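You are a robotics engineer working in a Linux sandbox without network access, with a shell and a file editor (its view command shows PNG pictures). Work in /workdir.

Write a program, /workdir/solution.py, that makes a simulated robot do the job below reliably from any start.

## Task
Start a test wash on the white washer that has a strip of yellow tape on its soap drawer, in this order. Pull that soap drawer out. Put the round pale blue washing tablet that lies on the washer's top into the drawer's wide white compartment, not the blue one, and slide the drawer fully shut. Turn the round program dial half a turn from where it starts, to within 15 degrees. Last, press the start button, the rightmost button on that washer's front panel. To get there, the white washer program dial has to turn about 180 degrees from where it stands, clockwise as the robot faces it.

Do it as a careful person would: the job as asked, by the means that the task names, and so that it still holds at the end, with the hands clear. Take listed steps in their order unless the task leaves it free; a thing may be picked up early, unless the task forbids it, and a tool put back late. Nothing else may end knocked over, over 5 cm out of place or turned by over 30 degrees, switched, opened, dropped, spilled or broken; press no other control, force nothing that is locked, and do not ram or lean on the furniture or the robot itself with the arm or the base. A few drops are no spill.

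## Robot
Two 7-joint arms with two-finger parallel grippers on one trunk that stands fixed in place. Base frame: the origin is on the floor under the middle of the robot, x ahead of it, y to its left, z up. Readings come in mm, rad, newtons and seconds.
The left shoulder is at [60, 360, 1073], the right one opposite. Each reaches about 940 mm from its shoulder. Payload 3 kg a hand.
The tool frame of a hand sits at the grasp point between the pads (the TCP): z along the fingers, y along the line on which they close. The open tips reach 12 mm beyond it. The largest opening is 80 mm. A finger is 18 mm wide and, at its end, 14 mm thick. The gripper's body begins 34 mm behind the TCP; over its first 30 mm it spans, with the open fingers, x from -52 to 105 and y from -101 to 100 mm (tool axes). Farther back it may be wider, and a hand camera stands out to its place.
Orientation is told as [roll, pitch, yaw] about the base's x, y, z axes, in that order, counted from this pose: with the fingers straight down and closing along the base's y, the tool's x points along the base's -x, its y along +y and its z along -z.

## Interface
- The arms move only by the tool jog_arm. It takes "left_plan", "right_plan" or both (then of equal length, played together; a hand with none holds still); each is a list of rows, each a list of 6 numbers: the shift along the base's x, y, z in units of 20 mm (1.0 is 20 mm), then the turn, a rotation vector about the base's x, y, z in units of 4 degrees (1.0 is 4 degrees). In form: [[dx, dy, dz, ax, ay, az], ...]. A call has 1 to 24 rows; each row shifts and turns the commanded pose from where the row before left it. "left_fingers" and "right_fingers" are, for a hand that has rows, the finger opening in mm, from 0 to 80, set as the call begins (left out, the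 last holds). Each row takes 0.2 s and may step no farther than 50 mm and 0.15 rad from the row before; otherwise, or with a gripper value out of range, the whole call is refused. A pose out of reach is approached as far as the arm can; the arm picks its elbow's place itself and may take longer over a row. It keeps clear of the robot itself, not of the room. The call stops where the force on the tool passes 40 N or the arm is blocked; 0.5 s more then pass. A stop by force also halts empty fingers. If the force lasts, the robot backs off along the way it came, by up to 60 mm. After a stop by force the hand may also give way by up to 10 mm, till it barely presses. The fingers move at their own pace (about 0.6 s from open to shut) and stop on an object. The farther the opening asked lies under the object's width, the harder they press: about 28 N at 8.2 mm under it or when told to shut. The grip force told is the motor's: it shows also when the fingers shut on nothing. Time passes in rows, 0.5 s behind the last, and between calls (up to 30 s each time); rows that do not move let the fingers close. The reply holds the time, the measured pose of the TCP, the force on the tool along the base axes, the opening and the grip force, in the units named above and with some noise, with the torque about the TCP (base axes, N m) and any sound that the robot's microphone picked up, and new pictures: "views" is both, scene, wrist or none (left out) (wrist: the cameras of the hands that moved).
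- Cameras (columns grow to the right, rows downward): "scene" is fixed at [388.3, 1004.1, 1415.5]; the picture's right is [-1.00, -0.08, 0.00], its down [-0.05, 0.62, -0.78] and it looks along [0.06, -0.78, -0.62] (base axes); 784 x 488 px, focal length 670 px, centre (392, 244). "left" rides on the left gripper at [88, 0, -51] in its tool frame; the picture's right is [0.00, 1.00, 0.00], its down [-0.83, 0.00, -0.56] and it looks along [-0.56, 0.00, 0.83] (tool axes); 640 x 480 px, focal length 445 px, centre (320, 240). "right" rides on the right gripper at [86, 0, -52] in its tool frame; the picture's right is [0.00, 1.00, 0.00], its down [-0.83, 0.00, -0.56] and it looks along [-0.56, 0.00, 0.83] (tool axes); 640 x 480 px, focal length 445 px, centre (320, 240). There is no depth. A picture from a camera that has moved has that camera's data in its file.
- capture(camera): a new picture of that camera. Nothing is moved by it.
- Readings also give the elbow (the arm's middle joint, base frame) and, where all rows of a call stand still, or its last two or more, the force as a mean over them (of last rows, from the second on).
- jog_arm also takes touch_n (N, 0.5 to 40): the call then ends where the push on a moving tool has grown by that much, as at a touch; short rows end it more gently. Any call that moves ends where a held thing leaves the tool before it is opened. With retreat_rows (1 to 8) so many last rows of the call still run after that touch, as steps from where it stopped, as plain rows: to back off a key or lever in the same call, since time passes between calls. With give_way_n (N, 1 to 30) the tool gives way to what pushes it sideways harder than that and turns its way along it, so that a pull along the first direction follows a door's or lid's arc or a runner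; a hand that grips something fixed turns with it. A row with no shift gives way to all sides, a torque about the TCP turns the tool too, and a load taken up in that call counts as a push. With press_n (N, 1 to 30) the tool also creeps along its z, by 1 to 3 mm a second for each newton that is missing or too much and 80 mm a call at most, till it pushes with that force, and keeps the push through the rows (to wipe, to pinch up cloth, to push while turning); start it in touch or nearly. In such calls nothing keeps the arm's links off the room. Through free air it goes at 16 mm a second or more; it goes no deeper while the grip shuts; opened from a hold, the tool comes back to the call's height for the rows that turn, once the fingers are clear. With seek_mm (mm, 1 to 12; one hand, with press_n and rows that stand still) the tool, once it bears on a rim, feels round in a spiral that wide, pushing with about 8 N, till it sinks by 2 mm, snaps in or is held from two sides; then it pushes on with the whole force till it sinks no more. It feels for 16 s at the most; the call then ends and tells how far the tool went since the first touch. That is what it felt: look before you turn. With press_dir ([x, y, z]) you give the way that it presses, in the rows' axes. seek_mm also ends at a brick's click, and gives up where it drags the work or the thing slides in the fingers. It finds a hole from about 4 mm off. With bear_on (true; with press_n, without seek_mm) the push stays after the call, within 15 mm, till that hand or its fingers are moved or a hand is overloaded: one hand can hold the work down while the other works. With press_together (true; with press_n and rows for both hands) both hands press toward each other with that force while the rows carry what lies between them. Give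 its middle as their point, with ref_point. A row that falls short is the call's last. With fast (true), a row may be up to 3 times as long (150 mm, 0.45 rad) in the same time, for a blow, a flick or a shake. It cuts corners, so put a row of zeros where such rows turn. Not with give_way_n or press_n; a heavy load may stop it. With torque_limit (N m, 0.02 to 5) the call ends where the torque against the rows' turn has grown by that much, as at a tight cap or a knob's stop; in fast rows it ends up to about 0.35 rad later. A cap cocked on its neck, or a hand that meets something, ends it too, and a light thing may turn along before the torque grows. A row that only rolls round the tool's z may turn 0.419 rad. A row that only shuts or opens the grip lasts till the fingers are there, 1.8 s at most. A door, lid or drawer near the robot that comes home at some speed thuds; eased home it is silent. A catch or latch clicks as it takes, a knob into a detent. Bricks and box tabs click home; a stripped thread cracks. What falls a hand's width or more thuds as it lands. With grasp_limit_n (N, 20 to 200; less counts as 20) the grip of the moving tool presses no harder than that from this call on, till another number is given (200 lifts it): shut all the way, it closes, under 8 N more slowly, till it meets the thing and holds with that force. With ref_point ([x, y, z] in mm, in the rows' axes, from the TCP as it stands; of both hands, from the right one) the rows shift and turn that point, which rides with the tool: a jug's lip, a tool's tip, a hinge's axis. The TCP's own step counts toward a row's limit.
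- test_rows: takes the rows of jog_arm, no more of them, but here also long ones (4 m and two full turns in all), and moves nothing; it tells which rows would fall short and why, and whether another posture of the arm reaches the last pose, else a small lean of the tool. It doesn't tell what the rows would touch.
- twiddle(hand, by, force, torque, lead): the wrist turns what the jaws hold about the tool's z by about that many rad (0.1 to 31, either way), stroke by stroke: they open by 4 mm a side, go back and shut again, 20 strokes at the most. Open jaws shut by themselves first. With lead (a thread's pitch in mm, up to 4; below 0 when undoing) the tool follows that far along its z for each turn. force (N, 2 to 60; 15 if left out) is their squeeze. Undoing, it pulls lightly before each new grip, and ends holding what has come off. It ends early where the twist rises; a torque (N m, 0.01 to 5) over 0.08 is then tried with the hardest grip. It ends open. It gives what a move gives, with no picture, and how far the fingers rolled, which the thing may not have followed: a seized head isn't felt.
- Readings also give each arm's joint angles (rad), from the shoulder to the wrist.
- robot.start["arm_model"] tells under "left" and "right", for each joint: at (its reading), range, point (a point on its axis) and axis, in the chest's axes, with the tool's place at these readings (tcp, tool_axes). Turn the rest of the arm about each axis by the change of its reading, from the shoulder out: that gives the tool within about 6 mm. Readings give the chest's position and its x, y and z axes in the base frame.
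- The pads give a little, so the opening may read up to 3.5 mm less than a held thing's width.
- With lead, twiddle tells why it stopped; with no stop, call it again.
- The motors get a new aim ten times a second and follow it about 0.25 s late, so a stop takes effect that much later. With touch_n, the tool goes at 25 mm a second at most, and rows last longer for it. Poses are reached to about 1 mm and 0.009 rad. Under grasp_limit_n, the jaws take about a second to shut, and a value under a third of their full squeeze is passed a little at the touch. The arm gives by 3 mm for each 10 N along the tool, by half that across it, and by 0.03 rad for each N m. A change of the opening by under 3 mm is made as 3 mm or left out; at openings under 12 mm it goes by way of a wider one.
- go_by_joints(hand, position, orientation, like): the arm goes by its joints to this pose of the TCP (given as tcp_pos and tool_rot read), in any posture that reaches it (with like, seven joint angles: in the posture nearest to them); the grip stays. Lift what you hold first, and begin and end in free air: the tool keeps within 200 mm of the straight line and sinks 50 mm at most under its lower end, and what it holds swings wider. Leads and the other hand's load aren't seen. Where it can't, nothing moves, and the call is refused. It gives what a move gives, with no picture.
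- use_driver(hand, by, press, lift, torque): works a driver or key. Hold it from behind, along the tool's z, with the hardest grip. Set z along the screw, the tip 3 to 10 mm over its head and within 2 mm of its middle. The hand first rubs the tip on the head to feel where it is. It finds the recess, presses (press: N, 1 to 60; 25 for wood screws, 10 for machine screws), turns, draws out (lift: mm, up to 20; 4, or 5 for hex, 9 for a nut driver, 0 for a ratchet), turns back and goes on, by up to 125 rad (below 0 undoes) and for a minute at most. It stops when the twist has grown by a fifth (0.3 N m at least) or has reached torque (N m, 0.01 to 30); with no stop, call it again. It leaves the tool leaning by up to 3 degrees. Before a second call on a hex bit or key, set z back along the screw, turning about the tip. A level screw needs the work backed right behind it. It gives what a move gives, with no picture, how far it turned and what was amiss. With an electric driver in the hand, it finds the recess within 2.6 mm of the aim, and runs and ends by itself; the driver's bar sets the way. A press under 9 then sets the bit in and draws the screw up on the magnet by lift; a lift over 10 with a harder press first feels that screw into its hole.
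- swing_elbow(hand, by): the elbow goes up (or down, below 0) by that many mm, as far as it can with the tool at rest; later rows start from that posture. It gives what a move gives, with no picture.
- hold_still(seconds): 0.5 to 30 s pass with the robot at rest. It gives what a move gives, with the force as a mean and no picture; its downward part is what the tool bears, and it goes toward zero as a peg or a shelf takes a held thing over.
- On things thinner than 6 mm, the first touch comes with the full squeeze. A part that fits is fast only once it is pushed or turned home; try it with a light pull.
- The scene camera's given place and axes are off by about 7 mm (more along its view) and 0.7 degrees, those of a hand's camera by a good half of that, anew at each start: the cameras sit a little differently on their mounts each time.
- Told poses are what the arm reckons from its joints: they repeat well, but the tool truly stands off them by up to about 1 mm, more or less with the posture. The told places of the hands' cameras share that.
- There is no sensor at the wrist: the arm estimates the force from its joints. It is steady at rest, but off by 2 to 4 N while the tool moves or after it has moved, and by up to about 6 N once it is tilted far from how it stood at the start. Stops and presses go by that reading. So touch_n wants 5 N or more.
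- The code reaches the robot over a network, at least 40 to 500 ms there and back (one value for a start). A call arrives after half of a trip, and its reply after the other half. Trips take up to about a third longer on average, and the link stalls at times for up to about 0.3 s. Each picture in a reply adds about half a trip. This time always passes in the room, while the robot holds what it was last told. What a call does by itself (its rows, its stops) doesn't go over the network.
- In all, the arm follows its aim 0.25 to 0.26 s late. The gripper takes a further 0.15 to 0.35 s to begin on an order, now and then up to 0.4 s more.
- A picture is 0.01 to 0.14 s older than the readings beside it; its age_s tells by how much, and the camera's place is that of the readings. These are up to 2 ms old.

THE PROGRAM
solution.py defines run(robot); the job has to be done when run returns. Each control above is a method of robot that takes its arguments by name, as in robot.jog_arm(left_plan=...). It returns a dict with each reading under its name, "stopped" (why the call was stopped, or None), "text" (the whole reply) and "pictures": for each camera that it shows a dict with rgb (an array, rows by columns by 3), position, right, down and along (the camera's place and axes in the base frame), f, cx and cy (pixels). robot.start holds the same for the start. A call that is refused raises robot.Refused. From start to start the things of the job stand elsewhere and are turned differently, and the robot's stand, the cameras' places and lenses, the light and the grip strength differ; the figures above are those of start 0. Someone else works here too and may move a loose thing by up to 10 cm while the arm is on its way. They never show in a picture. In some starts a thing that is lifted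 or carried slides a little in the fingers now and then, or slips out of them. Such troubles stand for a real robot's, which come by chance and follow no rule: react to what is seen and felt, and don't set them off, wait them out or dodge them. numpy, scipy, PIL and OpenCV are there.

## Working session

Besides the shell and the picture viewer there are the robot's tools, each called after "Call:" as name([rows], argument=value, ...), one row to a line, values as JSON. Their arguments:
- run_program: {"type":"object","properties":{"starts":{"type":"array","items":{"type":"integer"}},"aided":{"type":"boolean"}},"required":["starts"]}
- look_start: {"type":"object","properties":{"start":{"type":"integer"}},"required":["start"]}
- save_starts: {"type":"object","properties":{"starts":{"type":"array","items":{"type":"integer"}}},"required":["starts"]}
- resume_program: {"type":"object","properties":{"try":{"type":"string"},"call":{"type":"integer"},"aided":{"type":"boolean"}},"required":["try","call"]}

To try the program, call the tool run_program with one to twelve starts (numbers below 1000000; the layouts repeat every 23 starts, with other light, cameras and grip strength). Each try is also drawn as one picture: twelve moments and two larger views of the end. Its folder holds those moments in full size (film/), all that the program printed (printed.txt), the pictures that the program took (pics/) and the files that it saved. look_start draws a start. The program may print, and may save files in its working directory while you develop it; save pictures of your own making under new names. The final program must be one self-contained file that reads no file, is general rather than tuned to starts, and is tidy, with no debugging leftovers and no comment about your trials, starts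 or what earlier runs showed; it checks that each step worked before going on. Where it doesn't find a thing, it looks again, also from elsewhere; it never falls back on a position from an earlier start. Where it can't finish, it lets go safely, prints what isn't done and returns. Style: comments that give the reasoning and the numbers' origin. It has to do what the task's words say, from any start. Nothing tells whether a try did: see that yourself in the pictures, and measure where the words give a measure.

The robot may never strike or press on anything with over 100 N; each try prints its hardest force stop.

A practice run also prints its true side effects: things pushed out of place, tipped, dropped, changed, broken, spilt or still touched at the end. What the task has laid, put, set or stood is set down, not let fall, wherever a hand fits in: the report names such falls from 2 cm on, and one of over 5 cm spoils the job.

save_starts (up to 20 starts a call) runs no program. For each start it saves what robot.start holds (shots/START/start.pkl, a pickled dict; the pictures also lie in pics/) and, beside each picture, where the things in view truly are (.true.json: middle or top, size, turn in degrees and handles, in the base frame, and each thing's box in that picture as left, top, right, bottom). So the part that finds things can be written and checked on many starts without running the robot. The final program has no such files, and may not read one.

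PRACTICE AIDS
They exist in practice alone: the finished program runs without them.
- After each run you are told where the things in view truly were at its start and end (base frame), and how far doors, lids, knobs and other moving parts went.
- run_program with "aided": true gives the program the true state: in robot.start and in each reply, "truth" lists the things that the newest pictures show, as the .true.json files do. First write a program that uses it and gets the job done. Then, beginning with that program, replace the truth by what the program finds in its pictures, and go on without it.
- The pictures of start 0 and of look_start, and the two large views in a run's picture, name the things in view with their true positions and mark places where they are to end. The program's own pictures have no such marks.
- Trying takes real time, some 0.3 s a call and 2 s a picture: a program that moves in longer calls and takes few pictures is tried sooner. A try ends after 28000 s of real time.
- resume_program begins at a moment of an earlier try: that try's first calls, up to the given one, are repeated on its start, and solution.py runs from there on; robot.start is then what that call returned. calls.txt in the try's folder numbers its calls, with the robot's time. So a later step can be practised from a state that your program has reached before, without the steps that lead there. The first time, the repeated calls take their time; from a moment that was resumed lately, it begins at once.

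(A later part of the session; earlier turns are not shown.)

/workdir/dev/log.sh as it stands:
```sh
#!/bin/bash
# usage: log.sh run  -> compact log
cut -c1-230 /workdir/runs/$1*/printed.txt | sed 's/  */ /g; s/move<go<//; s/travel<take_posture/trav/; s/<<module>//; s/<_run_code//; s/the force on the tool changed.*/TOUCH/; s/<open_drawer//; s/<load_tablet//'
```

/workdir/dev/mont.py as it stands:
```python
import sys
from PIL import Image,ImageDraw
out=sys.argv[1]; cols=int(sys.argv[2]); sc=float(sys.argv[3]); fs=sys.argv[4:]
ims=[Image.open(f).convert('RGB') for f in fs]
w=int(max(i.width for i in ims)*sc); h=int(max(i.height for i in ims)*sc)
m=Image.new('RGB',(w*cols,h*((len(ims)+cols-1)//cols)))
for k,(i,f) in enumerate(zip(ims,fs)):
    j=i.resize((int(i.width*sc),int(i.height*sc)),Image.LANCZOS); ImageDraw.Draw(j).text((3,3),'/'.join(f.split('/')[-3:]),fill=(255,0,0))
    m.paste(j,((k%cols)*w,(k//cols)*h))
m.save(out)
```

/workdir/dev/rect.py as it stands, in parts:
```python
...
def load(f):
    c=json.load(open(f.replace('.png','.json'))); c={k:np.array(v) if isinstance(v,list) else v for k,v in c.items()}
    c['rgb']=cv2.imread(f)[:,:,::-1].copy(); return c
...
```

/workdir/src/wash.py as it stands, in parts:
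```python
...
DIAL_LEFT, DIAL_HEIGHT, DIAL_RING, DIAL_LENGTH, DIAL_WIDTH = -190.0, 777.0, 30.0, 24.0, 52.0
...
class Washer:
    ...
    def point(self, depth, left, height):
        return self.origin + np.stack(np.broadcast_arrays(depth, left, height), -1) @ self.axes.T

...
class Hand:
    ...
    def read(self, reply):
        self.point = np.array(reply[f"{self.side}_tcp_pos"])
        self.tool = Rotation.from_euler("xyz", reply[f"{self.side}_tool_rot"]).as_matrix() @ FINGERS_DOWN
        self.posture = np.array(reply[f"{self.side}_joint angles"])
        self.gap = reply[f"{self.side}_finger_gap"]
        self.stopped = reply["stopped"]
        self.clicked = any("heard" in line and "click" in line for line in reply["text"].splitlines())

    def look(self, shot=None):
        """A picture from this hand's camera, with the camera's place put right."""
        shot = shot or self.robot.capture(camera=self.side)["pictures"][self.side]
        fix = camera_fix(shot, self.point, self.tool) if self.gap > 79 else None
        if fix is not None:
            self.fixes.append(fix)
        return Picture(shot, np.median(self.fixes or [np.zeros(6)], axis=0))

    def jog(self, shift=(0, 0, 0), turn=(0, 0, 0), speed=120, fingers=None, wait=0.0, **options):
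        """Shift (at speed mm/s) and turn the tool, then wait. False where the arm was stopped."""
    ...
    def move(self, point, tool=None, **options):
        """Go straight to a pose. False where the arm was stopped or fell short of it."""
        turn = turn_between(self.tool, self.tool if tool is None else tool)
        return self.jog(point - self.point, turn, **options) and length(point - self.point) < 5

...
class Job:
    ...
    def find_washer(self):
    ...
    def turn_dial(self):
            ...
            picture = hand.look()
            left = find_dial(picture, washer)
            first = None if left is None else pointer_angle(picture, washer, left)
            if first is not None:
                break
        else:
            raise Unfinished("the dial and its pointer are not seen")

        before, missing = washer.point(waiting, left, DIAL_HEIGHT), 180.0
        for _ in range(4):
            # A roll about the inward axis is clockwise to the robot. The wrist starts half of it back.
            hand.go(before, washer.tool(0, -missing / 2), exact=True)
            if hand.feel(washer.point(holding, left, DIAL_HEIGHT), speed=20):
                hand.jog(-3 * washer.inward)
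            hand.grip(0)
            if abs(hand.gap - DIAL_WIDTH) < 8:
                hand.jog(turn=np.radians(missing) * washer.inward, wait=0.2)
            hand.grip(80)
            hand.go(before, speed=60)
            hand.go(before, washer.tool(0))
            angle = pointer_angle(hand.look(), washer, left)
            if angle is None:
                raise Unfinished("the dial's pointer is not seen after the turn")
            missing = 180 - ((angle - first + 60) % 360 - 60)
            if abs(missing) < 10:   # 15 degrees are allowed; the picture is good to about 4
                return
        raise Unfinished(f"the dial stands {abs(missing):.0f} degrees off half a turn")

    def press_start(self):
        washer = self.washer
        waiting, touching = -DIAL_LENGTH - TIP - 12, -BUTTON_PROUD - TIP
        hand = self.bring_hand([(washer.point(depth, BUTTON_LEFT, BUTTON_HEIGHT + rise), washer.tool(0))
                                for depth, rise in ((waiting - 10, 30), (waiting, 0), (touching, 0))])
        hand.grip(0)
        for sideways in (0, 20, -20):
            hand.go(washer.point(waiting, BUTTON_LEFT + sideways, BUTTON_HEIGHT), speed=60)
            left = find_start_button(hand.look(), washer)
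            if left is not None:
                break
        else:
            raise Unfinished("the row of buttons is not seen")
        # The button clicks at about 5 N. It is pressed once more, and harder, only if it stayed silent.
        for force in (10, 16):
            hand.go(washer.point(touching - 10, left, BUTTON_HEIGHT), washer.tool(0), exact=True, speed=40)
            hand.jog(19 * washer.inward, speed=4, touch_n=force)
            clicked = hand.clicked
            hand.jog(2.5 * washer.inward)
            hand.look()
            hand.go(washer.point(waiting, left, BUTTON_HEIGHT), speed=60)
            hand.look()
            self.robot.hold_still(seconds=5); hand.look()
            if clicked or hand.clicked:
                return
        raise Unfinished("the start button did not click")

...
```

```bash
cd /workdir; dev/log.sh 017 | grep -v "best_post\|camera_fix" | cut -c1-150 | head -100; P=runs/017_start5/pics; ls $P | grep png | tail -5; python3 dev/mont.py /tmp/m1.png 3 0.8 $(ls $P/*.png | tail -9)
```

```text
 0.0 l __init__<__init__<init [ 633.5 117.9 1140.6] F [0. 0. 0.] g 80.0 q [ 0.32 0.2 0.09 1.64 -0.02 1.31 0.41]
 0.0 r __init__<__init__<init [ 479.5 -295. 1045.7] F [0. 0. 0.] g 80.0 q [ 0.07 -0.34 0.08 2.5 0.03 0.98 0.13]
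 > fit_washer [665.85 4.44 -45.73]
Done: find the washer.
 > free_route (1, '[-0.11 -0.87 -0.16 2.67 -0.12 1.34 -0.18]')
 2.5 r trav<rest [ 97.8 -550.7 1123. ] F [1.7 0.5 0. ] g 80.0 q [-0.11 -0.88 -0.16 2.67 -0.13 1.34 -0.18]
 > free_route (4, '[ 0.03 0.75 0.33 2.17 2.6 1.16 -0.07]')
 4.6 l trav<bring_hand [-171.1 77.5 962.2] F [ 0.9 -1.3 -0.9] g 80.0 q [ 0.19 0.38 -0.04 1.86 0.6 1.32 0.24]
 6.6 l trav<bring_hand [-169.2 65.6 878. ] F [ 0.1 -1.7 -1.2] g 80.0 q [ 0.1 0.53 -0.05 2.02 1.24 1.29 0.11]
 8.6 l trav<bring_hand [-128.1 55.3 829.9] F [ 0.1 -1.4 -1.7] g 80.0 q [ 0.02 0.66 0.09 2.13 1.9 1.23 -0. ]
 10.7 l trav<bring_hand [-75. 0.4 802.1] F [ 0.6 -1.5 -0.7] g 80.0 q [ 0.02 0.75 0.34 2.17 2.6 1.15 -0.07]
 12.3 l bring_hand [-74.5 -0.9 802. ] F [ 0.5 -1.6 -1.2] g 80.0 q [ 0.02 0.75 0.34 2.17 2.6 1.16 -0.07]
 13.6 l draw_by_recess [-75.7 0.6 762.8] F [ 0. -2. -0.8] g 80.0 q [ 0.03 0.87 0.31 2.11 2.58 1.2 -0.09]
 14.7 l draw_by_recess [-75.3 -0.5 761.3] F [ 0.1 -1.9 -0.6] g 80.0 q [ 0.03 0.87 0.31 2.11 2.58 1.2 -0.1 ]
 > fit_washer [664.82 1.19 -45.64]
 17.5 l draw_by_recess [-21.4 0.1 761.9] F [ 0.1 -1.4 -1.7] g 0.0 q [ 0.09 0.94 0.33 1.93 2.62 1.09 -0.09]
 18.6 l draw_by_recess [-21.5 0.2 761.9] F [ 0.2 -1.4 -1.6] g 0.0 q [ 0.09 0.94 0.33 1.93 2.62 1.09 -0.09]
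 22.1 l feel<draw_by_recess [ 2.7 -1. 761.7] F [-1. -2.7 -1.2] g 0.0 q [ 0.12 0.97 0.34 1.84 2.63 1.04 -0.08]
 24.9 l feel<draw_by_recess [ 2.9 -0.3 759.9] F [-0.4 -3. -0.8] g 0.0 q [ 0.12 0.98 0.34 1.84 2.63 1.05 -0.08] stopped in row 10 (left hand): TOUCH
 26.0 l draw_by_recess [ 2.9 -0.2 759.9] F [-1.8 -2.3 3.7] g 0.0 q [ 0.12 0.98 0.34 1.84 2.63 1.05 -0.08]
 29.1 l draw_by_recess [-76.1 -1.4 759.8] F [-0.5 -4.6 2.5] g 0.0 q [ 0.02 0.88 0.33 2.11 2.58 1.2 -0.12]
 30.2 l draw_by_recess [-77.6 -0.5 761.8] F [ 0.7 -2.3 -1.7] g 0.0 q [ 0.02 0.87 0.33 2.11 2.59 1.2 -0.12]
 31.9 l draw_by_recess [-107.2 -0.1 762.2] F [ 1. -2.6 -1.3] g 0.0 q [-0.01 0.84 0.32 2.2 2.56 1.25 -0.13]
 > drawer_opening 77.21176371385202
 34.4 l draw_by_recess [-108.4 -0.1 871.5] F [ 0. -0.4 -2.2] g 0.0 q [-0.06 0.51 0.4 2.35 2.62 1.12 -0.02]
 > free_route (4, '[ 0.7 0.61 -0.27 1.59 0.18 0.96 -0.43]')
 36.6 l trav<bring_hand [ -4.8 -47.6 1015. ] F [ 0.3 -2.5 -2. ] g 0.0 q [ 0.08 0.43 0.35 2.02 1.98 1.05 -0.21]
 38.6 l trav<bring_hand [ 21.4 -73. 1059. ] F [ 0.6 -1.3 -2.1] g 0.0 q [ 0.29 0.41 0.18 1.78 1.37 1.02 -0.32]
 40.5 l trav<bring_hand [ 16.9 -40.6 1015.6] F [ 0.3 -1.6 0.6] g 0.0 q [ 0.49 0.48 -0.02 1.63 0.77 0.99 -0.4 ]
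 42.4 l trav<bring_hand [-21.4 37.9 926.4] F [ 1. -0.3 -0.2] g 0.0 q [ 0.65 0.6 -0.21 1.6 0.14 0.95 -0.41]
 44.0 l bring_hand [-20.6 38. 927.8] F [1.5 0.3 0.1] g 0.0 q [ 0.65 0.6 -0.21 1.59 0.14 0.96 -0.41]
 46.2 l draw_to_stop [-21.2 38. 871.4] F [ 0.9 -1.4 1.3] g 0.0 q [ 0.66 0.69 -0.22 1.61 0.18 0.87 -0.43]
 48.9 l feel<draw_to_stop [-21.4 38.1 827.9] F [ 1.8 -0.8 0.8] g 0.0 q [ 0.64 0.76 -0.2 1.6 0.19 0.8 -0.43]
 53.6 l feel<draw_to_stop [-117.1 38.2 828. ] F [ 1.9 -2.8 -0.5] g 0.0 q [ 0.63 0.54 -0.21 2.01 0.18 0.61 -0.5 ]
 57.9 l feel<draw_to_stop [-128.9 38. 826.7] F [ 1.4 -2.3 0.5] g 0.0 q [ 0.63 0.52 -0.21 2.05 0.18 0.59 -0.51] stopped in row 17 (left hand): TOUCH
 59.2 l draw_to_stop [-120.9 38.5 826.6] F [ 0.6 -0.8 0.2] g 0.0 q [ 0.63 0.53 -0.2 2.02 0.18 0.6 -0.5 ]
 61.1 l draw_to_stop [-120.8 38.3 926.6] F [ 0.8 -0.6 -0.3] g 0.0 q [ 0.65 0.34 -0.23 2.01 0.11 0.8 -0.45]
Done: pull the drawer out.
 > tablet_in [ 685.7 -205.4 861.5]
 > free_route (2, '[-0.07 -0.88 -0.19 2.67 -0.15 1.34 -0.16]')
 64.3 l trav<rest [-335.4 121.2 1076.4] F [ 0.1 -0.3 1.1] g 0.0 q [ 0.3 -0.27 -0.23 2.35 -0.03 1.07 -0.3 ]
 66.4 l trav<rest [-548.2 81.7 1123.4] F [ 0.6 -1.1 1.4] g 0.0 q [-0.07 -0.88 -0.19 2.67 -0.15 1.34 -0.15]
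 > free_route (2, '[ 0.28 0.37 -0.07 1.7 0.13 1.13 0.95]')
 68.8 r trav<bring_hand [ 174.7 -356.9 1131.2] F [ 0.3 -1.2 -0.5] g 80.0 q [ 0.07 -0.25 -0.1 2.18 0.01 1.24 0.38]
 71.1 r trav<bring_hand [ 162. -129.2 1015.3] F [ 1.4 -2.1 0.7] g 80.0 q [ 0.27 0.37 -0.06 1.7 0.12 1.13 0.96]
 72.8 r bring_hand [ 162.8 -129.4 1017.4] F [ 1.5 -2.1 1. ] g 80.0 q [ 0.27 0.37 -0.06 1.69 0.12 1.14 0.95]
 74.9 r grip<pick_tablet [ 162.9 -129.5 1017.1] F [ 1.3 -1.7 1.2] g 80.0 q [ 0.27 0.37 -0.06 1.69 0.12 1.14 0.95]
 > tablet_in [ 692.1 -203.7 861.5]
 77.2 r move<pick_tablet [ 164.6 -124.6 935.7] F [ 1.3 -0.7 1. ] g 80.0 q [ 0.27 0.48 -0.05 1.75 0.13 0.96 0.95]
 > tablet_in [ 692. -203.5 861.5]
 79.2 r move<pick_tablet [ 166.1 -123. 894.1] F [ 0.3 -0.2 -0.1] g 80.0 q [ 0.26 0.55 -0.05 1.75 0.15 0.9 0.93]
 > tablet_in [ 692.3 -204. 861.5]
 81.9 r feel<pick_tablet [ 166.3 -124. 865.6] F [ 2. -1.4 -0.3] g 80.0 q [ 0.26 0.59 -0.04 1.76 0.15 0.85 0.92]
 84.4 r grip<pick_tablet [ 166.3 -124.1 865.7] F [ 1.9 -1.2 -0.4] g 42.9 q [ 0.26 0.59 -0.04 1.76 0.15 0.85 0.92]
 85.5 r move<carry_tablet [ 166.2 -124.5 879.9] F [1.6 0.3 0. ] g 42.9 q [ 0.26 0.57 -0.04 1.76 0.15 0.87 0.92]
 88.2 r move<carry_tablet [ 60.4 38.7 881. ] F [ 1.2 -0.5 0. ] g 42.9 q [ 0.45 0.91 -0.01 1.16 0.12 1.11 1.19]
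 90.3 r move<carry_tablet [-75.3 37.2 881.6] F [ 1.3 -0.8 -0.6] g 42.9 q [0.62 0.78 0.02 1.4 0.11 0.98 1.36]
 91.6 r move<carry_tablet [-75.5 38.3 838.5] F [ 1.7 0.3 -1.4] g 42.9 q [0.62 0.85 0.02 1.39 0.11 0.92 1.36]
 95.5 r feel<carry_tablet [-75.3 39. 781.8] F [ 0.9 -0.5 0.5] g 42.9 q [0.62 0.95 0.02 1.36 0.12 0.85 1.35]
 98.1 r grip<carry_tablet [-75.3 39. 781.9] F [ 1. -0.6 0.8] g 51.0 q [0.62 0.95 0.02 1.36 0.12 0.85 1.35]
 101.4 r load_tablet [-75.5 38.5 917.3] F [ 2.3 -0.1 1. ] g 51.0 q [0.62 0.73 0.02 1.38 0.11 1.04 1.37]
 103.3 r tablet_in_drawer [-75.4 38.6 918. ] F [ 2.6 -0.6 1.4] g 80.0 q [0.62 0.73 0.02 1.38 0.11 1.05 1.37]
 > tablet_in [639.7 82.1 759.5]
Done: put the tablet in.
 > free_route (1, '[ 0.83 0.89 -0.01 1.15 0. 1.1 1.62]')
 105.8 r trav<bring_hand [-201.7 79.9 899.6] F [ 0.7 -0.8 -0.6] g 80.0 q [ 0.83 0.9 -0.01 1.14 0.01 1.11 1.62]
 107.2 r bring_hand [-202.2 80.6 900. ] F [ 0.8 -1.1 -0.1] g 80.0 q [ 0.83 0.89 -0.01 1.15 0.01 1.1 1.62]
 109.1 r shut_drawer [-202.1 79.4 865.4] F [ 1.2 0. -0.5] g 0.0 q [ 0.83 0.94 -0.01 1.16 0.01 1.04 1.61]
 112.1 r feel<shut_drawer [-201.5 80.2 820.1] F [ 0.2 -0.9 1.1] g 0.0 q [ 0.83 1.01 -0.01 1.15 0.01 0.98 1.61]
 117.8 r feel<shut_drawer [-83.4 80. 820.6] F [ 1.7 -0.5 0.2] g 0.0 q [ 0.68 1.02 -0.02 1.12 0.02 0.99 1.45]
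 121.3 r feel<shut_drawer [-20.8 79.5 820.8] F [0.8 0.3 1.9] g 0.0 q [ 0.61 1.07 -0.03 1.04 0.03 1.03 1.37]
 125.7 r feel<shut_drawer [-11.2 80.1 820.9] F [ 0.4 -0.7 -0.7] g 0.0 q [ 0.59 1.08 -0.03 1.01 0.03 1.04 1.36] heard: click stopped in row 17 (right h
 127.5 r shut_drawer [-60.5 79.9 819.6] F [ 2.8 -0.4 -1.3] g 0.0 q [ 0.66 1.04 -0.03 1.09 0.03 1. 1.42]
 129.5 r shut_drawer [-59.4 79.7 929.1] F [ 2. 1.3 -0.5] g 0.0 q [ 0.66 0.89 -0.03 1.08 0.03 1.17 1.42]
Done: shut the drawer.
 > free_route (3, '[ 1.01 0.63 -0.06 2.14 -1.32 1.44 -0.38]')
 132.0 r trav<bring_hand [-207.3 -41.9 887. ] F [ 1.4 -0.7 0.1] g 0.0 q [ 0.94 0.68 0.03 1.54 -0.49 1.28 0.7 ]
 133.9 r trav<bring_hand [-182.5 -130.7 862.3] F [1.4 0. 1.2] g 0.0 q [ 1.04 0.59 0.04 1.9 -0.95 1.37 0.11]
 135.7 r trav<bring_hand [ -58.2 -189.8 837. ] F [ 1.4 -0.4 0.7] g 0.0 q [ 1.01 0.63 -0.06 2.14 -1.32 1.44 -0.38]
 137.3 r bring_hand [ -58.3 -189.7 836.9] F [ 0.8 -0.7 1.5] g 0.0 q [ 1.01 0.63 -0.06 2.14 -1.32 1.45 -0.38]
 140.0 r grip<turn_dial [ -57.4 -190.2 836.5] F [ 1.5 -0.5 1.7] g 79.8 q [ 1.01 0.63 -0.06 2.14 -1.32 1.45 -0.37]
 142.2 r turn_dial [ -48.5 -190.3 777.3] F [ 0.7 -1.1 1.6] g 79.8 q [ 1.05 0.89 -0.09 1.99 -1.33 1.56 -0.28]
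 > find_dial -190.25
 > pointer_angle 2.0
 146.6 r turn_dial [ -48.7 -190.3 778. ] F [ 1.2 -1.8 0.1] g 79.8 q [ 0.99 0.88 -0.02 1.99 -1.38 1.61 -1.84]
 147.7 r turn_dial [ -48.1 -189.9 776.8] F [ 1. -1.2 0.3] g 79.8 q [ 0.99 0.89 -0.02 1.98 -1.38 1.6 -1.84]
 150.2 r feel<turn_dial [ -17.4 -190.1 776.4] F [1.5 0.5 1.1] g 79.8 q [ 0.95 0.88 -0.05 2. -1.42 1.57 -1.84]
 152.7 r grip<turn_dial [ -17.5 -189.9 777. ] F [1.2 0.8 0.7] g 51.9 q [ 0.95 0.88 -0.06 2. -1.42 1.57 -1.84]
 158.5 r turn_dial [ -17.6 -190.5 777. ] F [1.3 0.1 0.6] g 51.9 q [ 1.05 0.89 -0.15 2. -1.36 1.5 0.95] heard: click, click, click, click
 160.2 r turn_dial [ -17.6 -190.5 777. ] F [ 0.5 -2. 1.3] g 51.9 q [ 1.06 0.89 -0.17 2.01 -1.36 1.49 1.29]
 162.7 r grip<turn_dial [ -17.6 -190.5 776.8] F [ 1.6 -1.9 0.8] g 80.0 q [ 1.07 0.89 -0.17 2. -1.36 1.5 1.29]
 164.2 r turn_dial [ -48.2 -190. 777.2] F [ 2.4 -0.9 0.8] g 80.0 q [ 1.1 0.89 -0.14 1.99 -1.31 1.54 1.29]
 167.9 r turn_dial [ -48.5 -190.1 776.8] F [ 1.2 -0.5 1.5] g 80.0 q [ 1.03 0.89 -0.07 1.98 -1.35 1.59 -0.27]
 > pointer_angle 179.0
Done: turn the dial.
 > free_route (2, '[ 1.07 0.65 0. 2.51 -1.27 1.57 0.01]')
 170.5 r trav<bring_hand [-271.4 -82.5 960.3] F [ 2.4 -0.6 1.9] g 80.0 q [ 1.12 0.56 0.2 1.92 -1.5 1.62 0.16]
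 173.3 r trav<bring_hand [ -58.5 -367.5 802.6] F [ 2.2 -1.8 2. ] g 80.0 q [ 1.06 0.65 0.02 2.51 -1.27 1.58 0.01]
 175.6 r bring_hand [ -58.1 -368.6 801.2] F [ 1.9 -1.9 1.5] g 80.0 q [ 1.06 0.65 0.02 2.5 -1.26 1.58 0.01]
 178.4 r grip<press_start [ -57.5 -368.3 801.3] F [ 1.9 -1.3 1.8] g 0.0 q [ 1.06 0.65 0.01 2.5 -1.27 1.58 0.01]
107_right.png
115_right.png
121_right.png
123_right.png
125_right.png
```

View /tmp/m1.png

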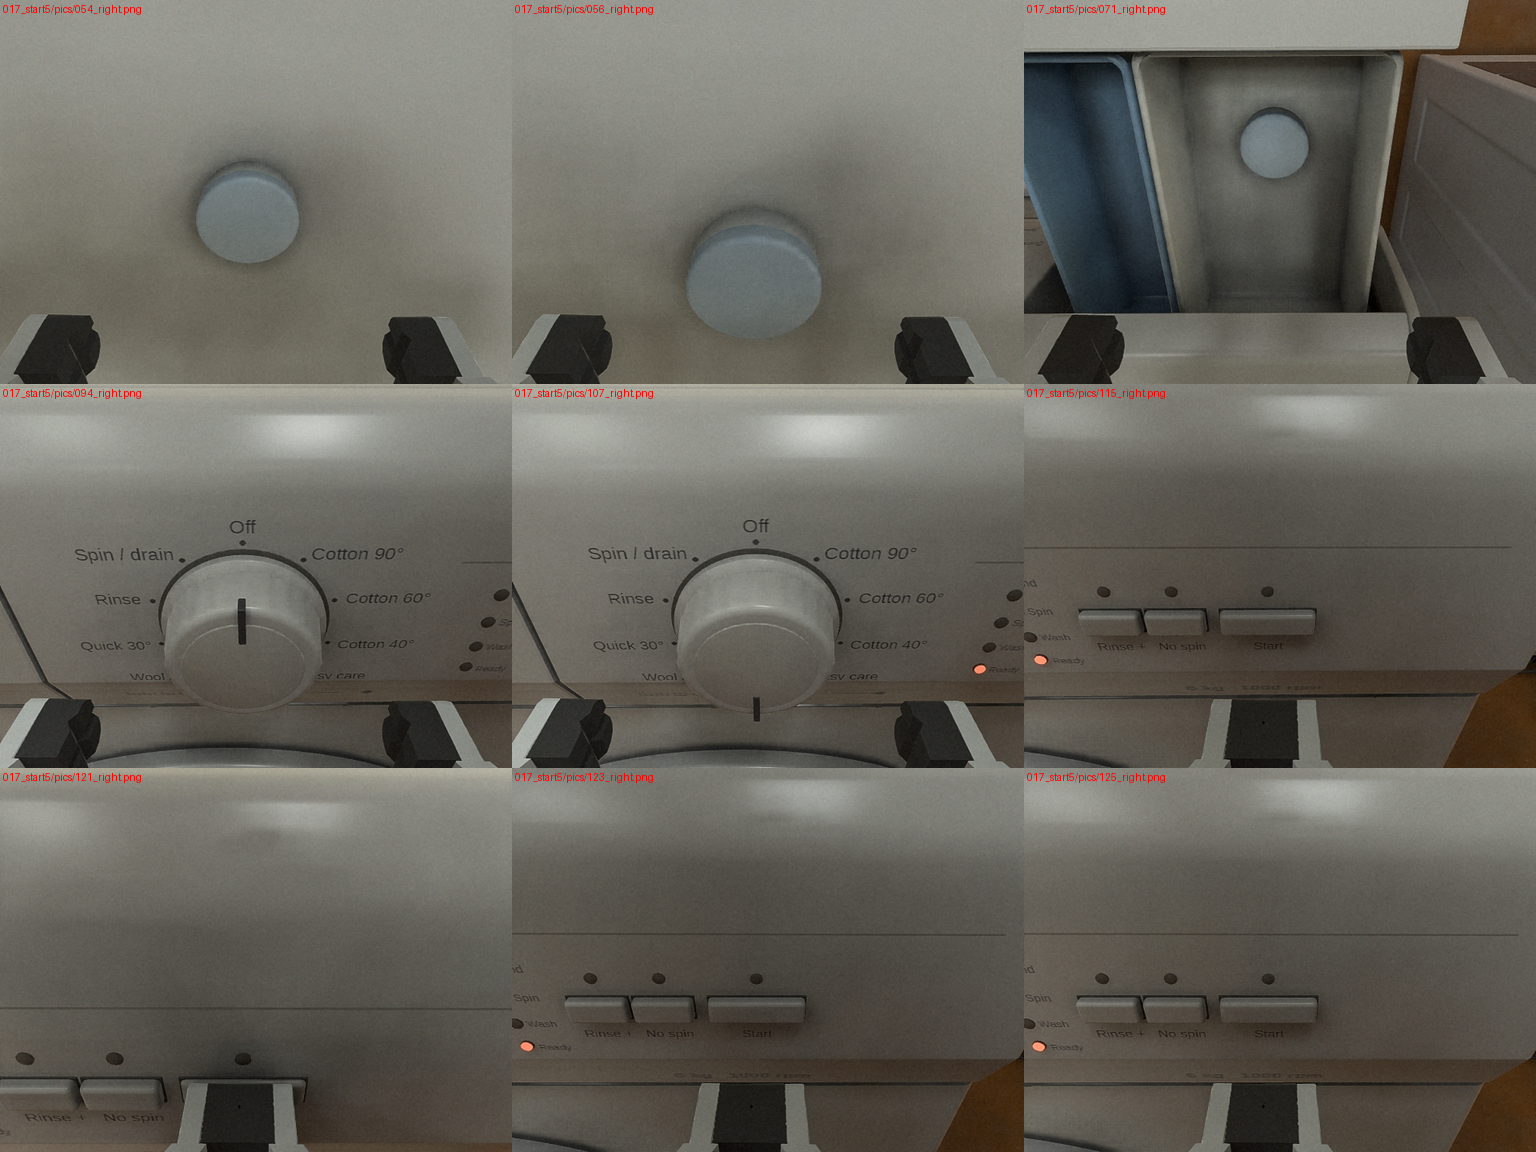

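```bash
cd /workdir; tail -12 runs/017_start5/calls.txt; cat > dev/e12.py <<'EOF'
import numpy as np
def run(robot):
    n=np.array([.7,-.714,0])
    def row(d): return [float(x) for x in n*d/20]+[0,0,0]
    def say(tag,r):
        print(tag,r['clock'],r['right_tcp_pos'],r['right_wrist_force'],[x[:150] for x in r['text'].split('\n') if not x.startswith(('left_','right_','clock','chest','left joints','right joints'))])
    say('start',robot.start)
    r=robot.jog_arm(right_plan=[row(10),row(7.5),row(0),row(-17.5),row(-15)],views='wrist'); say('quick',r)
    r=robot.hold_still(seconds=30); say('wait',r); robot.capture(camera='right')
    r=robot.hold_still(seconds=30); say('wait',r); robot.capture(camera='right')
    r=robot.jog_arm(right_plan=[row(15),row(10),row(4),row(4),row(0),row(0),row(-18),row(-15)],views='wrist'); say('second',r)
    r=robot.jog_arm(right_plan=[row(15),row(10),row(4),row(4),row(0),row(0)]); say('hold',r)
    r=robot.hold_still(seconds=6); say('wait',r); robot.capture(camera='right')
    r=robot.jog_arm(right_plan=[row(-18),row(-15)],views='wrist'); say('third',r)
EOF
cp dev/e12.py solution.py
```

```text
91 180.3 s capture
92 182.0 s jog_arm
93 183.1 s jog_arm
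94 188.8 s jog_arm
95 189.9 s jog_arm
96 190.2 s capture
97 192.1 s jog_arm
98 192.5 s capture
99 198.7 s hold_still
100 199.1 s capture
101 200.6 s jog_arm
102 203.0 s jog_arm
```

Call:
resume_program(try="runs/017_start5", call=93, aided=true)

```text
start 5: the program ran to its end; ended at 262 s after 10 calls; force stops 0; side effects: none; picture: runs/018_start5/film.png
truly, at the start (base frame, mm): white washer soap drawer middle [711.0, -29.0, 770.0], slid to 0.0 (shut 0.0, open 170.0); washing tablet middle [694.0, -206.0, 857.0], turned -135.0 degrees; white washer program dial middle [522.0, -125.0, 777.0], turned to 0.0 degrees (shut 0.0, open 324.0); white washer start button middle [403.0, -257.0, 772.0], slid to -0.0 (shut 0.0, open 2.0); white washer no spin button middle [426.0, -234.0, 772.0], slid to -0.0 (shut 0.0, open 2.0); white washer rinse plus button middle [442.0, -217.0, 772.0], slid to -0.0 (shut 0.0, open 2.0); masking tape strip middle [665.0, 3.0, 792.0], turned -135.0 degrees
truly, at the end (base frame, mm): white washer soap drawer middle [711.0, -29.0, 770.0], slid to -0.0 (shut 0.0, open 170.0); white washer program dial middle [522.0, -125.0, 777.0], turned to 180.1 degrees (shut 0.0, open 324.0); white washer start button middle [403.0, -257.0, 772.0], slid to -0.0 (shut 0.0, open 2.0); white washer no spin button middle [426.0, -234.0, 772.0], slid to -0.0 (shut 0.0, open 2.0); white washer rinse plus button middle [442.0, -217.0, 772.0], slid to -0.0 (shut 0.0, open 2.0); white washer door middle [540.0, -133.0, 468.0], turned to 0.0 degrees (shut 0.0, open 135.0); masking tape strip middle [665.0, 3.0, 792.0], turned -135.0 degrees
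truly, parts that move: white washer soap drawer slides from 0 (shut) to 170 (open) mm: 0 at the start, 0 to 170 on the way, -0 at the end; white washer program dial turns from 0 (shut) to 324 (open) degrees: 0 at the start, 0 to 180.1 on the way, 180.1 at the end; white washer start button slides from 0 (shut) to 2 (open) mm: -0 at the start, -0 to 2 on the way, -0 at the end; white washer no spin button slides from 0 (shut) to 2 (open) mm: -0 at the start, -0 to -0 on the way, -0 at the end; white washer rinse plus button slides from 0 (shut) to 2 (open) mm: -0 at the start, -0 to -0 on the way, -0 at the end; white washer door turns from 0 (shut) to 135 (open) degrees: 0 at the start, 0 to 0 on the way, 0 at the end; grey washer-dryer drum light button slides from 0 (shut) to 2 (open) mm: -0 at the start, -0 to -0 on the way, -0 at the end
start 183.1 [383.5, -238.0, 771.3] [0.7, -0.4, 0.8] []
quick 185.1 [373.4, -227.1, 771.6] [3.8, -1.6, 1.6] ['heard: click']
wait 216.2 [373.5, -227.2, 771.6] [3.7, -1.5, 1.7] []
wait 247.7 [373.5, -227.2, 771.6] [3.6, -1.4, 1.9] []
second 250.8 [373.1, -226.6, 771.5] [1.5, -1.6, 1.1] ['heard: click']
hold 253.1 [394.4, -247.9, 771.3] [-5.8, 4.7, 2.2] ['heard: click']
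wait 260.0 [394.4, -247.9, 771.3] [-5.8, 4.9, 2.2] []
third 261.9 [373.0, -227.0, 771.3] [1.2, -1.6, -0.9] []
```

```bash
cd /workdir; python3 dev/mont.py /tmp/m1.png 3 0.7 $(ls runs/018_start5/pics/*right.png | tail -6)
```

```text
(no output)
```

View /tmp/m1.png

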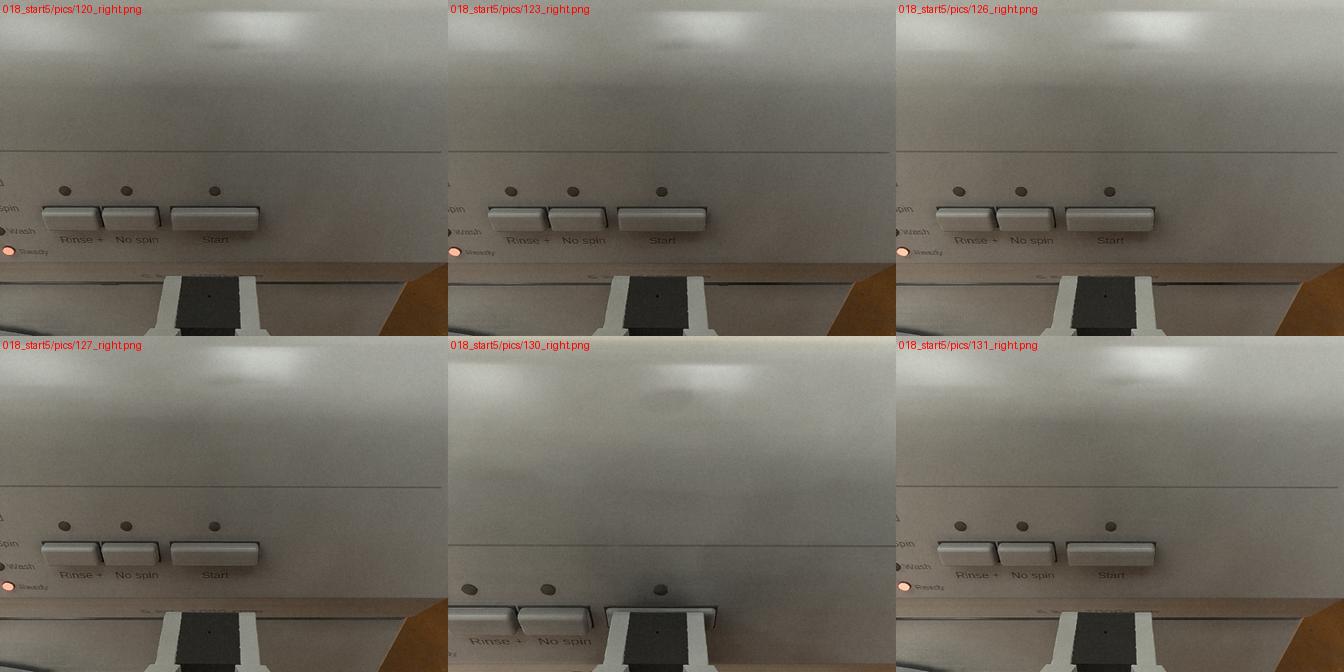

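```bash
cd /workdir; python3 - <<'EOF'
s=open('src/wash.py').read()
s=s.replace("before, missing = washer.point(waiting, left, DIAL_HEIGHT), 180.0","before, missing = washer.point(waiting, left, DIAL_HEIGHT), STEP[0]")
s=s.replace("missing = 180 - ((angle","missing = STEP[0] - ((angle")
s=s.replace("self.robot.hold_still(seconds=5); hand.look()","pass").replace("            hand.jog(2.5 * washer.inward)\n            hand.look()\n","            hand.jog(2.5 * washer.inward)\n")
s+='''
STEP=[0]
def run(robot):
    job=Job(robot); job.find_washer()
    job.press_start()
    for st in (36,72,36,72):
        STEP[0]=st; job.turn_dial(); job.press_start()
'''
open('solution.py','w').write(s)
EOF
```

```text
(no output)
```

Call:
run_program(starts=[3], aided=true)

```text
start 3: the program crashed; ended at 23 s after 14 calls; force stops 0; side effects: none; picture: runs/019_start3/film.png
truly, at the start (base frame, mm): white washer soap drawer middle [574.0, 531.0, 770.0], slid to 0.0 (shut 0.0, open 170.0); washing tablet middle [687.0, 395.0, 857.0], turned -90.0 degrees; white washer program dial middle [508.0, 331.0, 777.0], turned to 0.0 degrees (shut 0.0, open 324.0); white washer start button middle [517.0, 153.0, 772.0], slid to -0.0 (shut 0.0, open 2.0); white washer no spin button middle [517.0, 186.0, 772.0], slid to -0.0 (shut 0.0, open 2.0); white washer rinse plus button middle [517.0, 209.0, 772.0], slid to -0.0 (shut 0.0, open 2.0); masking tape strip middle [518.0, 522.0, 792.0], turned -90.0 degrees
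truly, at the end (base frame, mm): white washer soap drawer middle [574.0, 531.0, 770.0], slid to 0.0 (shut 0.0, open 170.0); washing tablet middle [687.0, 395.0, 857.0], turned -90.0 degrees; white washer program dial middle [508.0, 331.0, 777.0], turned to 0.0 degrees (shut 0.0, open 324.0); white washer start button middle [517.0, 153.0, 772.0], slid to -0.0 (shut 0.0, open 2.0); white washer no spin button middle [517.0, 186.0, 772.0], slid to -0.0 (shut 0.0, open 2.0); white washer rinse plus button middle [517.0, 209.0, 772.0], slid to -0.0 (shut 0.0, open 2.0); white washer door middle [526.0, 337.0, 468.0], turned to 0.0 degrees (shut 0.0, open 135.0); masking tape strip middle [518.0, 522.0, 792.0], turned -90.0 degrees
truly, parts that move: white washer soap drawer slides from 0 (shut) to 170 (open) mm: 0 at the start, 0 to 0 on the way, 0 at the end; white washer program dial turns from 0 (shut) to 324 (open) degrees: 0 at the start, 0 to 0 on the way, 0 at the end; white washer start button slides from 0 (shut) to 2 (open) mm: -0 at the start, -0 to 2 on the way, -0 at the end; white washer no spin button slides from 0 (shut) to 2 (open) mm: -0 at the start, -0 to -0 on the way, -0 at the end; white washer rinse plus button slides from 0 (shut) to 2 (open) mm: -0 at the start, -0 to -0 on the way, -0 at the end; white washer door turns from 0 (shut) to 135 (open) degrees: 0 at the start, 0 to 0 on the way, 0 at the end
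Traceback (most recent call last):
  File "solution.py", line 842, in run
    job.press_start()
    ~~~~~~~~~~~~~~~^^
  File "solution.py", line 796, in press_start
    hand.go(washer.point(waiting, left, BUTTON_HEIGHT), speed=60)
    ~~~~~~~^^^^^^^^^^^^^^^^^^^^^^^^^^^^^^^^^^^^^^^^^^^^^^^^^^^^^^
  File "solution.py", line 450, in go
    raise Unfinished(f"the {self.side} arm did not get through ({self.stopped or 'out of reach'})")
<run_path>.Unfinished: the right arm did not get through (out of reach)
```

```bash
cd /workdir; wc -l src/wash.py solution.py; cat runs/019_start3/calls.txt | tail -5; python3 - <<'EOF'
import glob,json
for f in sorted(glob.glob('runs/019_start3/pics/*right.json')): print(f,json.load(open(f))['position'])
EOF
sed -i 's/and length(point - self.point) < 5$/and length(point - self.point) < 10/' src/wash.py solution.py; cat dev/debug.py >> solution.py; python3 - <<'EOF'
s=open('/workdir/solution.py').read()
print(s.count('def run('))
EOF
```

```text
  838 src/wash.py
  844 solution.py
 1682 total
10 13.8 s jog_arm
11 14.7 s jog_arm
12 20.3 s jog_arm
13 21.2 s jog_arm
14 22.8 s jog_arm
runs/019_start3/pics/000_right.json [398.1, 17.0, 1139.2]
runs/019_start3/pics/011_right.json [416.7, 153.6, 857.7]
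2
```

Call:
run_program(starts=[3], aided=true)

```text
start 3: the program ran to its end; ended at 235 s after 143 calls; force stops 0; side effects: none; picture: runs/020_start3/film.png
truly, at the start (base frame, mm): white washer soap drawer middle [574.0, 531.0, 770.0], slid to 0.0 (shut 0.0, open 170.0); washing tablet middle [687.0, 395.0, 857.0], turned -90.0 degrees; white washer program dial middle [508.0, 331.0, 777.0], turned to 0.0 degrees (shut 0.0, open 324.0); white washer start button middle [517.0, 153.0, 772.0], slid to -0.0 (shut 0.0, open 2.0); white washer no spin button middle [517.0, 186.0, 772.0], slid to -0.0 (shut 0.0, open 2.0); white washer rinse plus button middle [517.0, 209.0, 772.0], slid to -0.0 (shut 0.0, open 2.0); masking tape strip middle [518.0, 522.0, 792.0], turned -90.0 degrees
truly, at the end (base frame, mm): white washer soap drawer middle [574.0, 531.0, 770.0], slid to 0.0 (shut 0.0, open 170.0); washing tablet middle [687.0, 395.0, 857.0], turned -90.0 degrees; white washer program dial middle [508.0, 331.0, 777.0], turned to 200.7 degrees (shut 0.0, open 324.0); white washer start button middle [517.0, 153.0, 772.0], slid to -0.0 (shut 0.0, open 2.0); white washer no spin button middle [517.0, 186.0, 772.0], slid to -0.0 (shut 0.0, open 2.0); white washer rinse plus button middle [517.0, 209.0, 772.0], slid to -0.0 (shut 0.0, open 2.0); white washer door middle [526.0, 337.0, 468.0], turned to 0.0 degrees (shut 0.0, open 135.0); masking tape strip middle [518.0, 522.0, 792.0], turned -90.0 degrees
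truly, parts that move: white washer soap drawer slides from 0 (shut) to 170 (open) mm: 0 at the start, 0 to 0 on the way, 0 at the end; white washer program dial turns from 0 (shut) to 324 (open) degrees: 0 at the start, 0 to 216.8 on the way, 200.7 at the end; white washer start button slides from 0 (shut) to 2 (open) mm: -0 at the start, -0 to 2 on the way, -0 at the end; white washer no spin button slides from 0 (shut) to 2 (open) mm: -0 at the start, -0 to -0 on the way, -0 at the end; white washer rinse plus button slides from 0 (shut) to 2 (open) mm: -0 at the start, -0 to -0 on the way, -0 at the end; white washer door turns from 0 (shut) to 135 (open) degrees: 0 at the start, 0 to 0 on the way, 0 at the end
 79.8 q [ 1.25  1.47 -0.08  0.81 -1.72  1.27 -0.97]
 210.8 r move<go<turn_dial                      [ -47.3 -191.3  778.2] F [ 2.  -3.1 -1.2] g 79.8 q [ 1.3   1.41 -0.08  0.92 -1.71  1.31 -0.93]
 211.9 r move<go<turn_dial                      [ -48.1 -192.1  776.9] F [ 2.2 -3.2 -0.9] g 79.8 q [ 1.3   1.41 -0.08  0.92 -1.71  1.32 -0.78]
       > camera_fix [ 1.1  1.6  6.6 -0.   0.   0.1]
       > pointer_angle 204.0
       > best_postures [(1.01, '[ 0.83  0.63  0.01  2.64 -2.31  1.66  0.09]'), (0.96, '[ 1.41  0.72 -0.45  2.61 -2.13  1.39  0.26]'), (0.85, '[-1.27 -0.98  2.36  2.57 -1.98  1.04  0.42]')]
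       > best_postures [(1.3, '[ 1.33  0.9  -0.15  1.85 -1.83  1.34 -0.34]'), (1.24, '[ 0.81  0.95  0.41  1.88 -2.16  1.67 -0.46]'), (1.19, '[ 1.92  1.18 -0.82  1.85 -1.37  0.85 -0.33]')]
       > free_route (3, '[ 1.33  0.9  -0.15  1.85 -1.83  1.34 -0.34]')
 215.1 r travel<take_posture<bring_hand         [ 200.3 -560.6 1396.4] F [ 1.6 -3.6 -1. ] g 79.8 q [ 1.05  0.4  -0.46  1.29 -1.54  1.29 -0.78]
 216.4 r travel<take_posture<bring_hand         [ 191.5 -634.7 1337.7] F [ 0.3 -2.7 -0.3] g 79.8 q [ 1.05  0.23 -0.48  1.61 -1.58  1.29 -0.62]
 219.2 r travel<take_posture<bring_hand         [ -57.1 -368.1  802.9] F [ 0.8 -3.1 -1.1] g 79.8 q [ 1.34  0.9  -0.16  1.85 -1.83  1.34 -0.35]
 221.1 r move<go<bring_hand                     [ -58.5 -368.2  800.6] F [ 1.1 -2.5 -1.7] g 79.8 q [ 1.34  0.9  -0.16  1.85 -1.83  1.34 -0.34]
 224.1 r grip<press_start<<module>              [ -58.4 -368.1  800.8] F [ 1.2 -2.5 -1.7] g 0.0 q [ 1.34  0.9  -0.16  1.85 -1.83  1.34 -0.34]
 225.4 r move<go<press_start                    [ -48.4 -368.1  772. ] F [ 0.3 -1.9 -2.2] g 0.0 q [ 1.32  0.98 -0.16  1.79 -1.84  1.33 -0.32]
       > find_start_button -369.25
 227.1 r move<go<press_start                    [ -26.2 -369.2  772.2] F [-0.2 -3.3 -1.8] g 0.0 q [ 1.3   1.   -0.18  1.75 -1.85  1.31 -0.33]
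 232.6 r press_start<<module><_run_code         [ -12.2 -368.3  772.5] F [-2.2 -2.4 -1.1] g 0.0 q [ 1.28  1.02 -0.19  1.72 -1.87  1.29 -0.34] heard: click stopped in row 24 (right hand): the force on the tool changed by as much as was asked; the commanded pose now lies on the row's line, as far along as the tool g
 233.6 r press_start<<module><_run_code         [ -11.8 -368.3  772.5] F [-6.  -3.8  0. ] g 0.0 q [ 1.28  1.02 -0.19  1.72 -1.87  1.28 -0.34]
 235.1 r move<go<press_start                    [ -45.6 -370.3  771.7] F [-0.1 -3.7 -2.6] g 0.0 q [ 1.32  0.99 -0.16  1.78 -1.84  1.33 -0.32]
```

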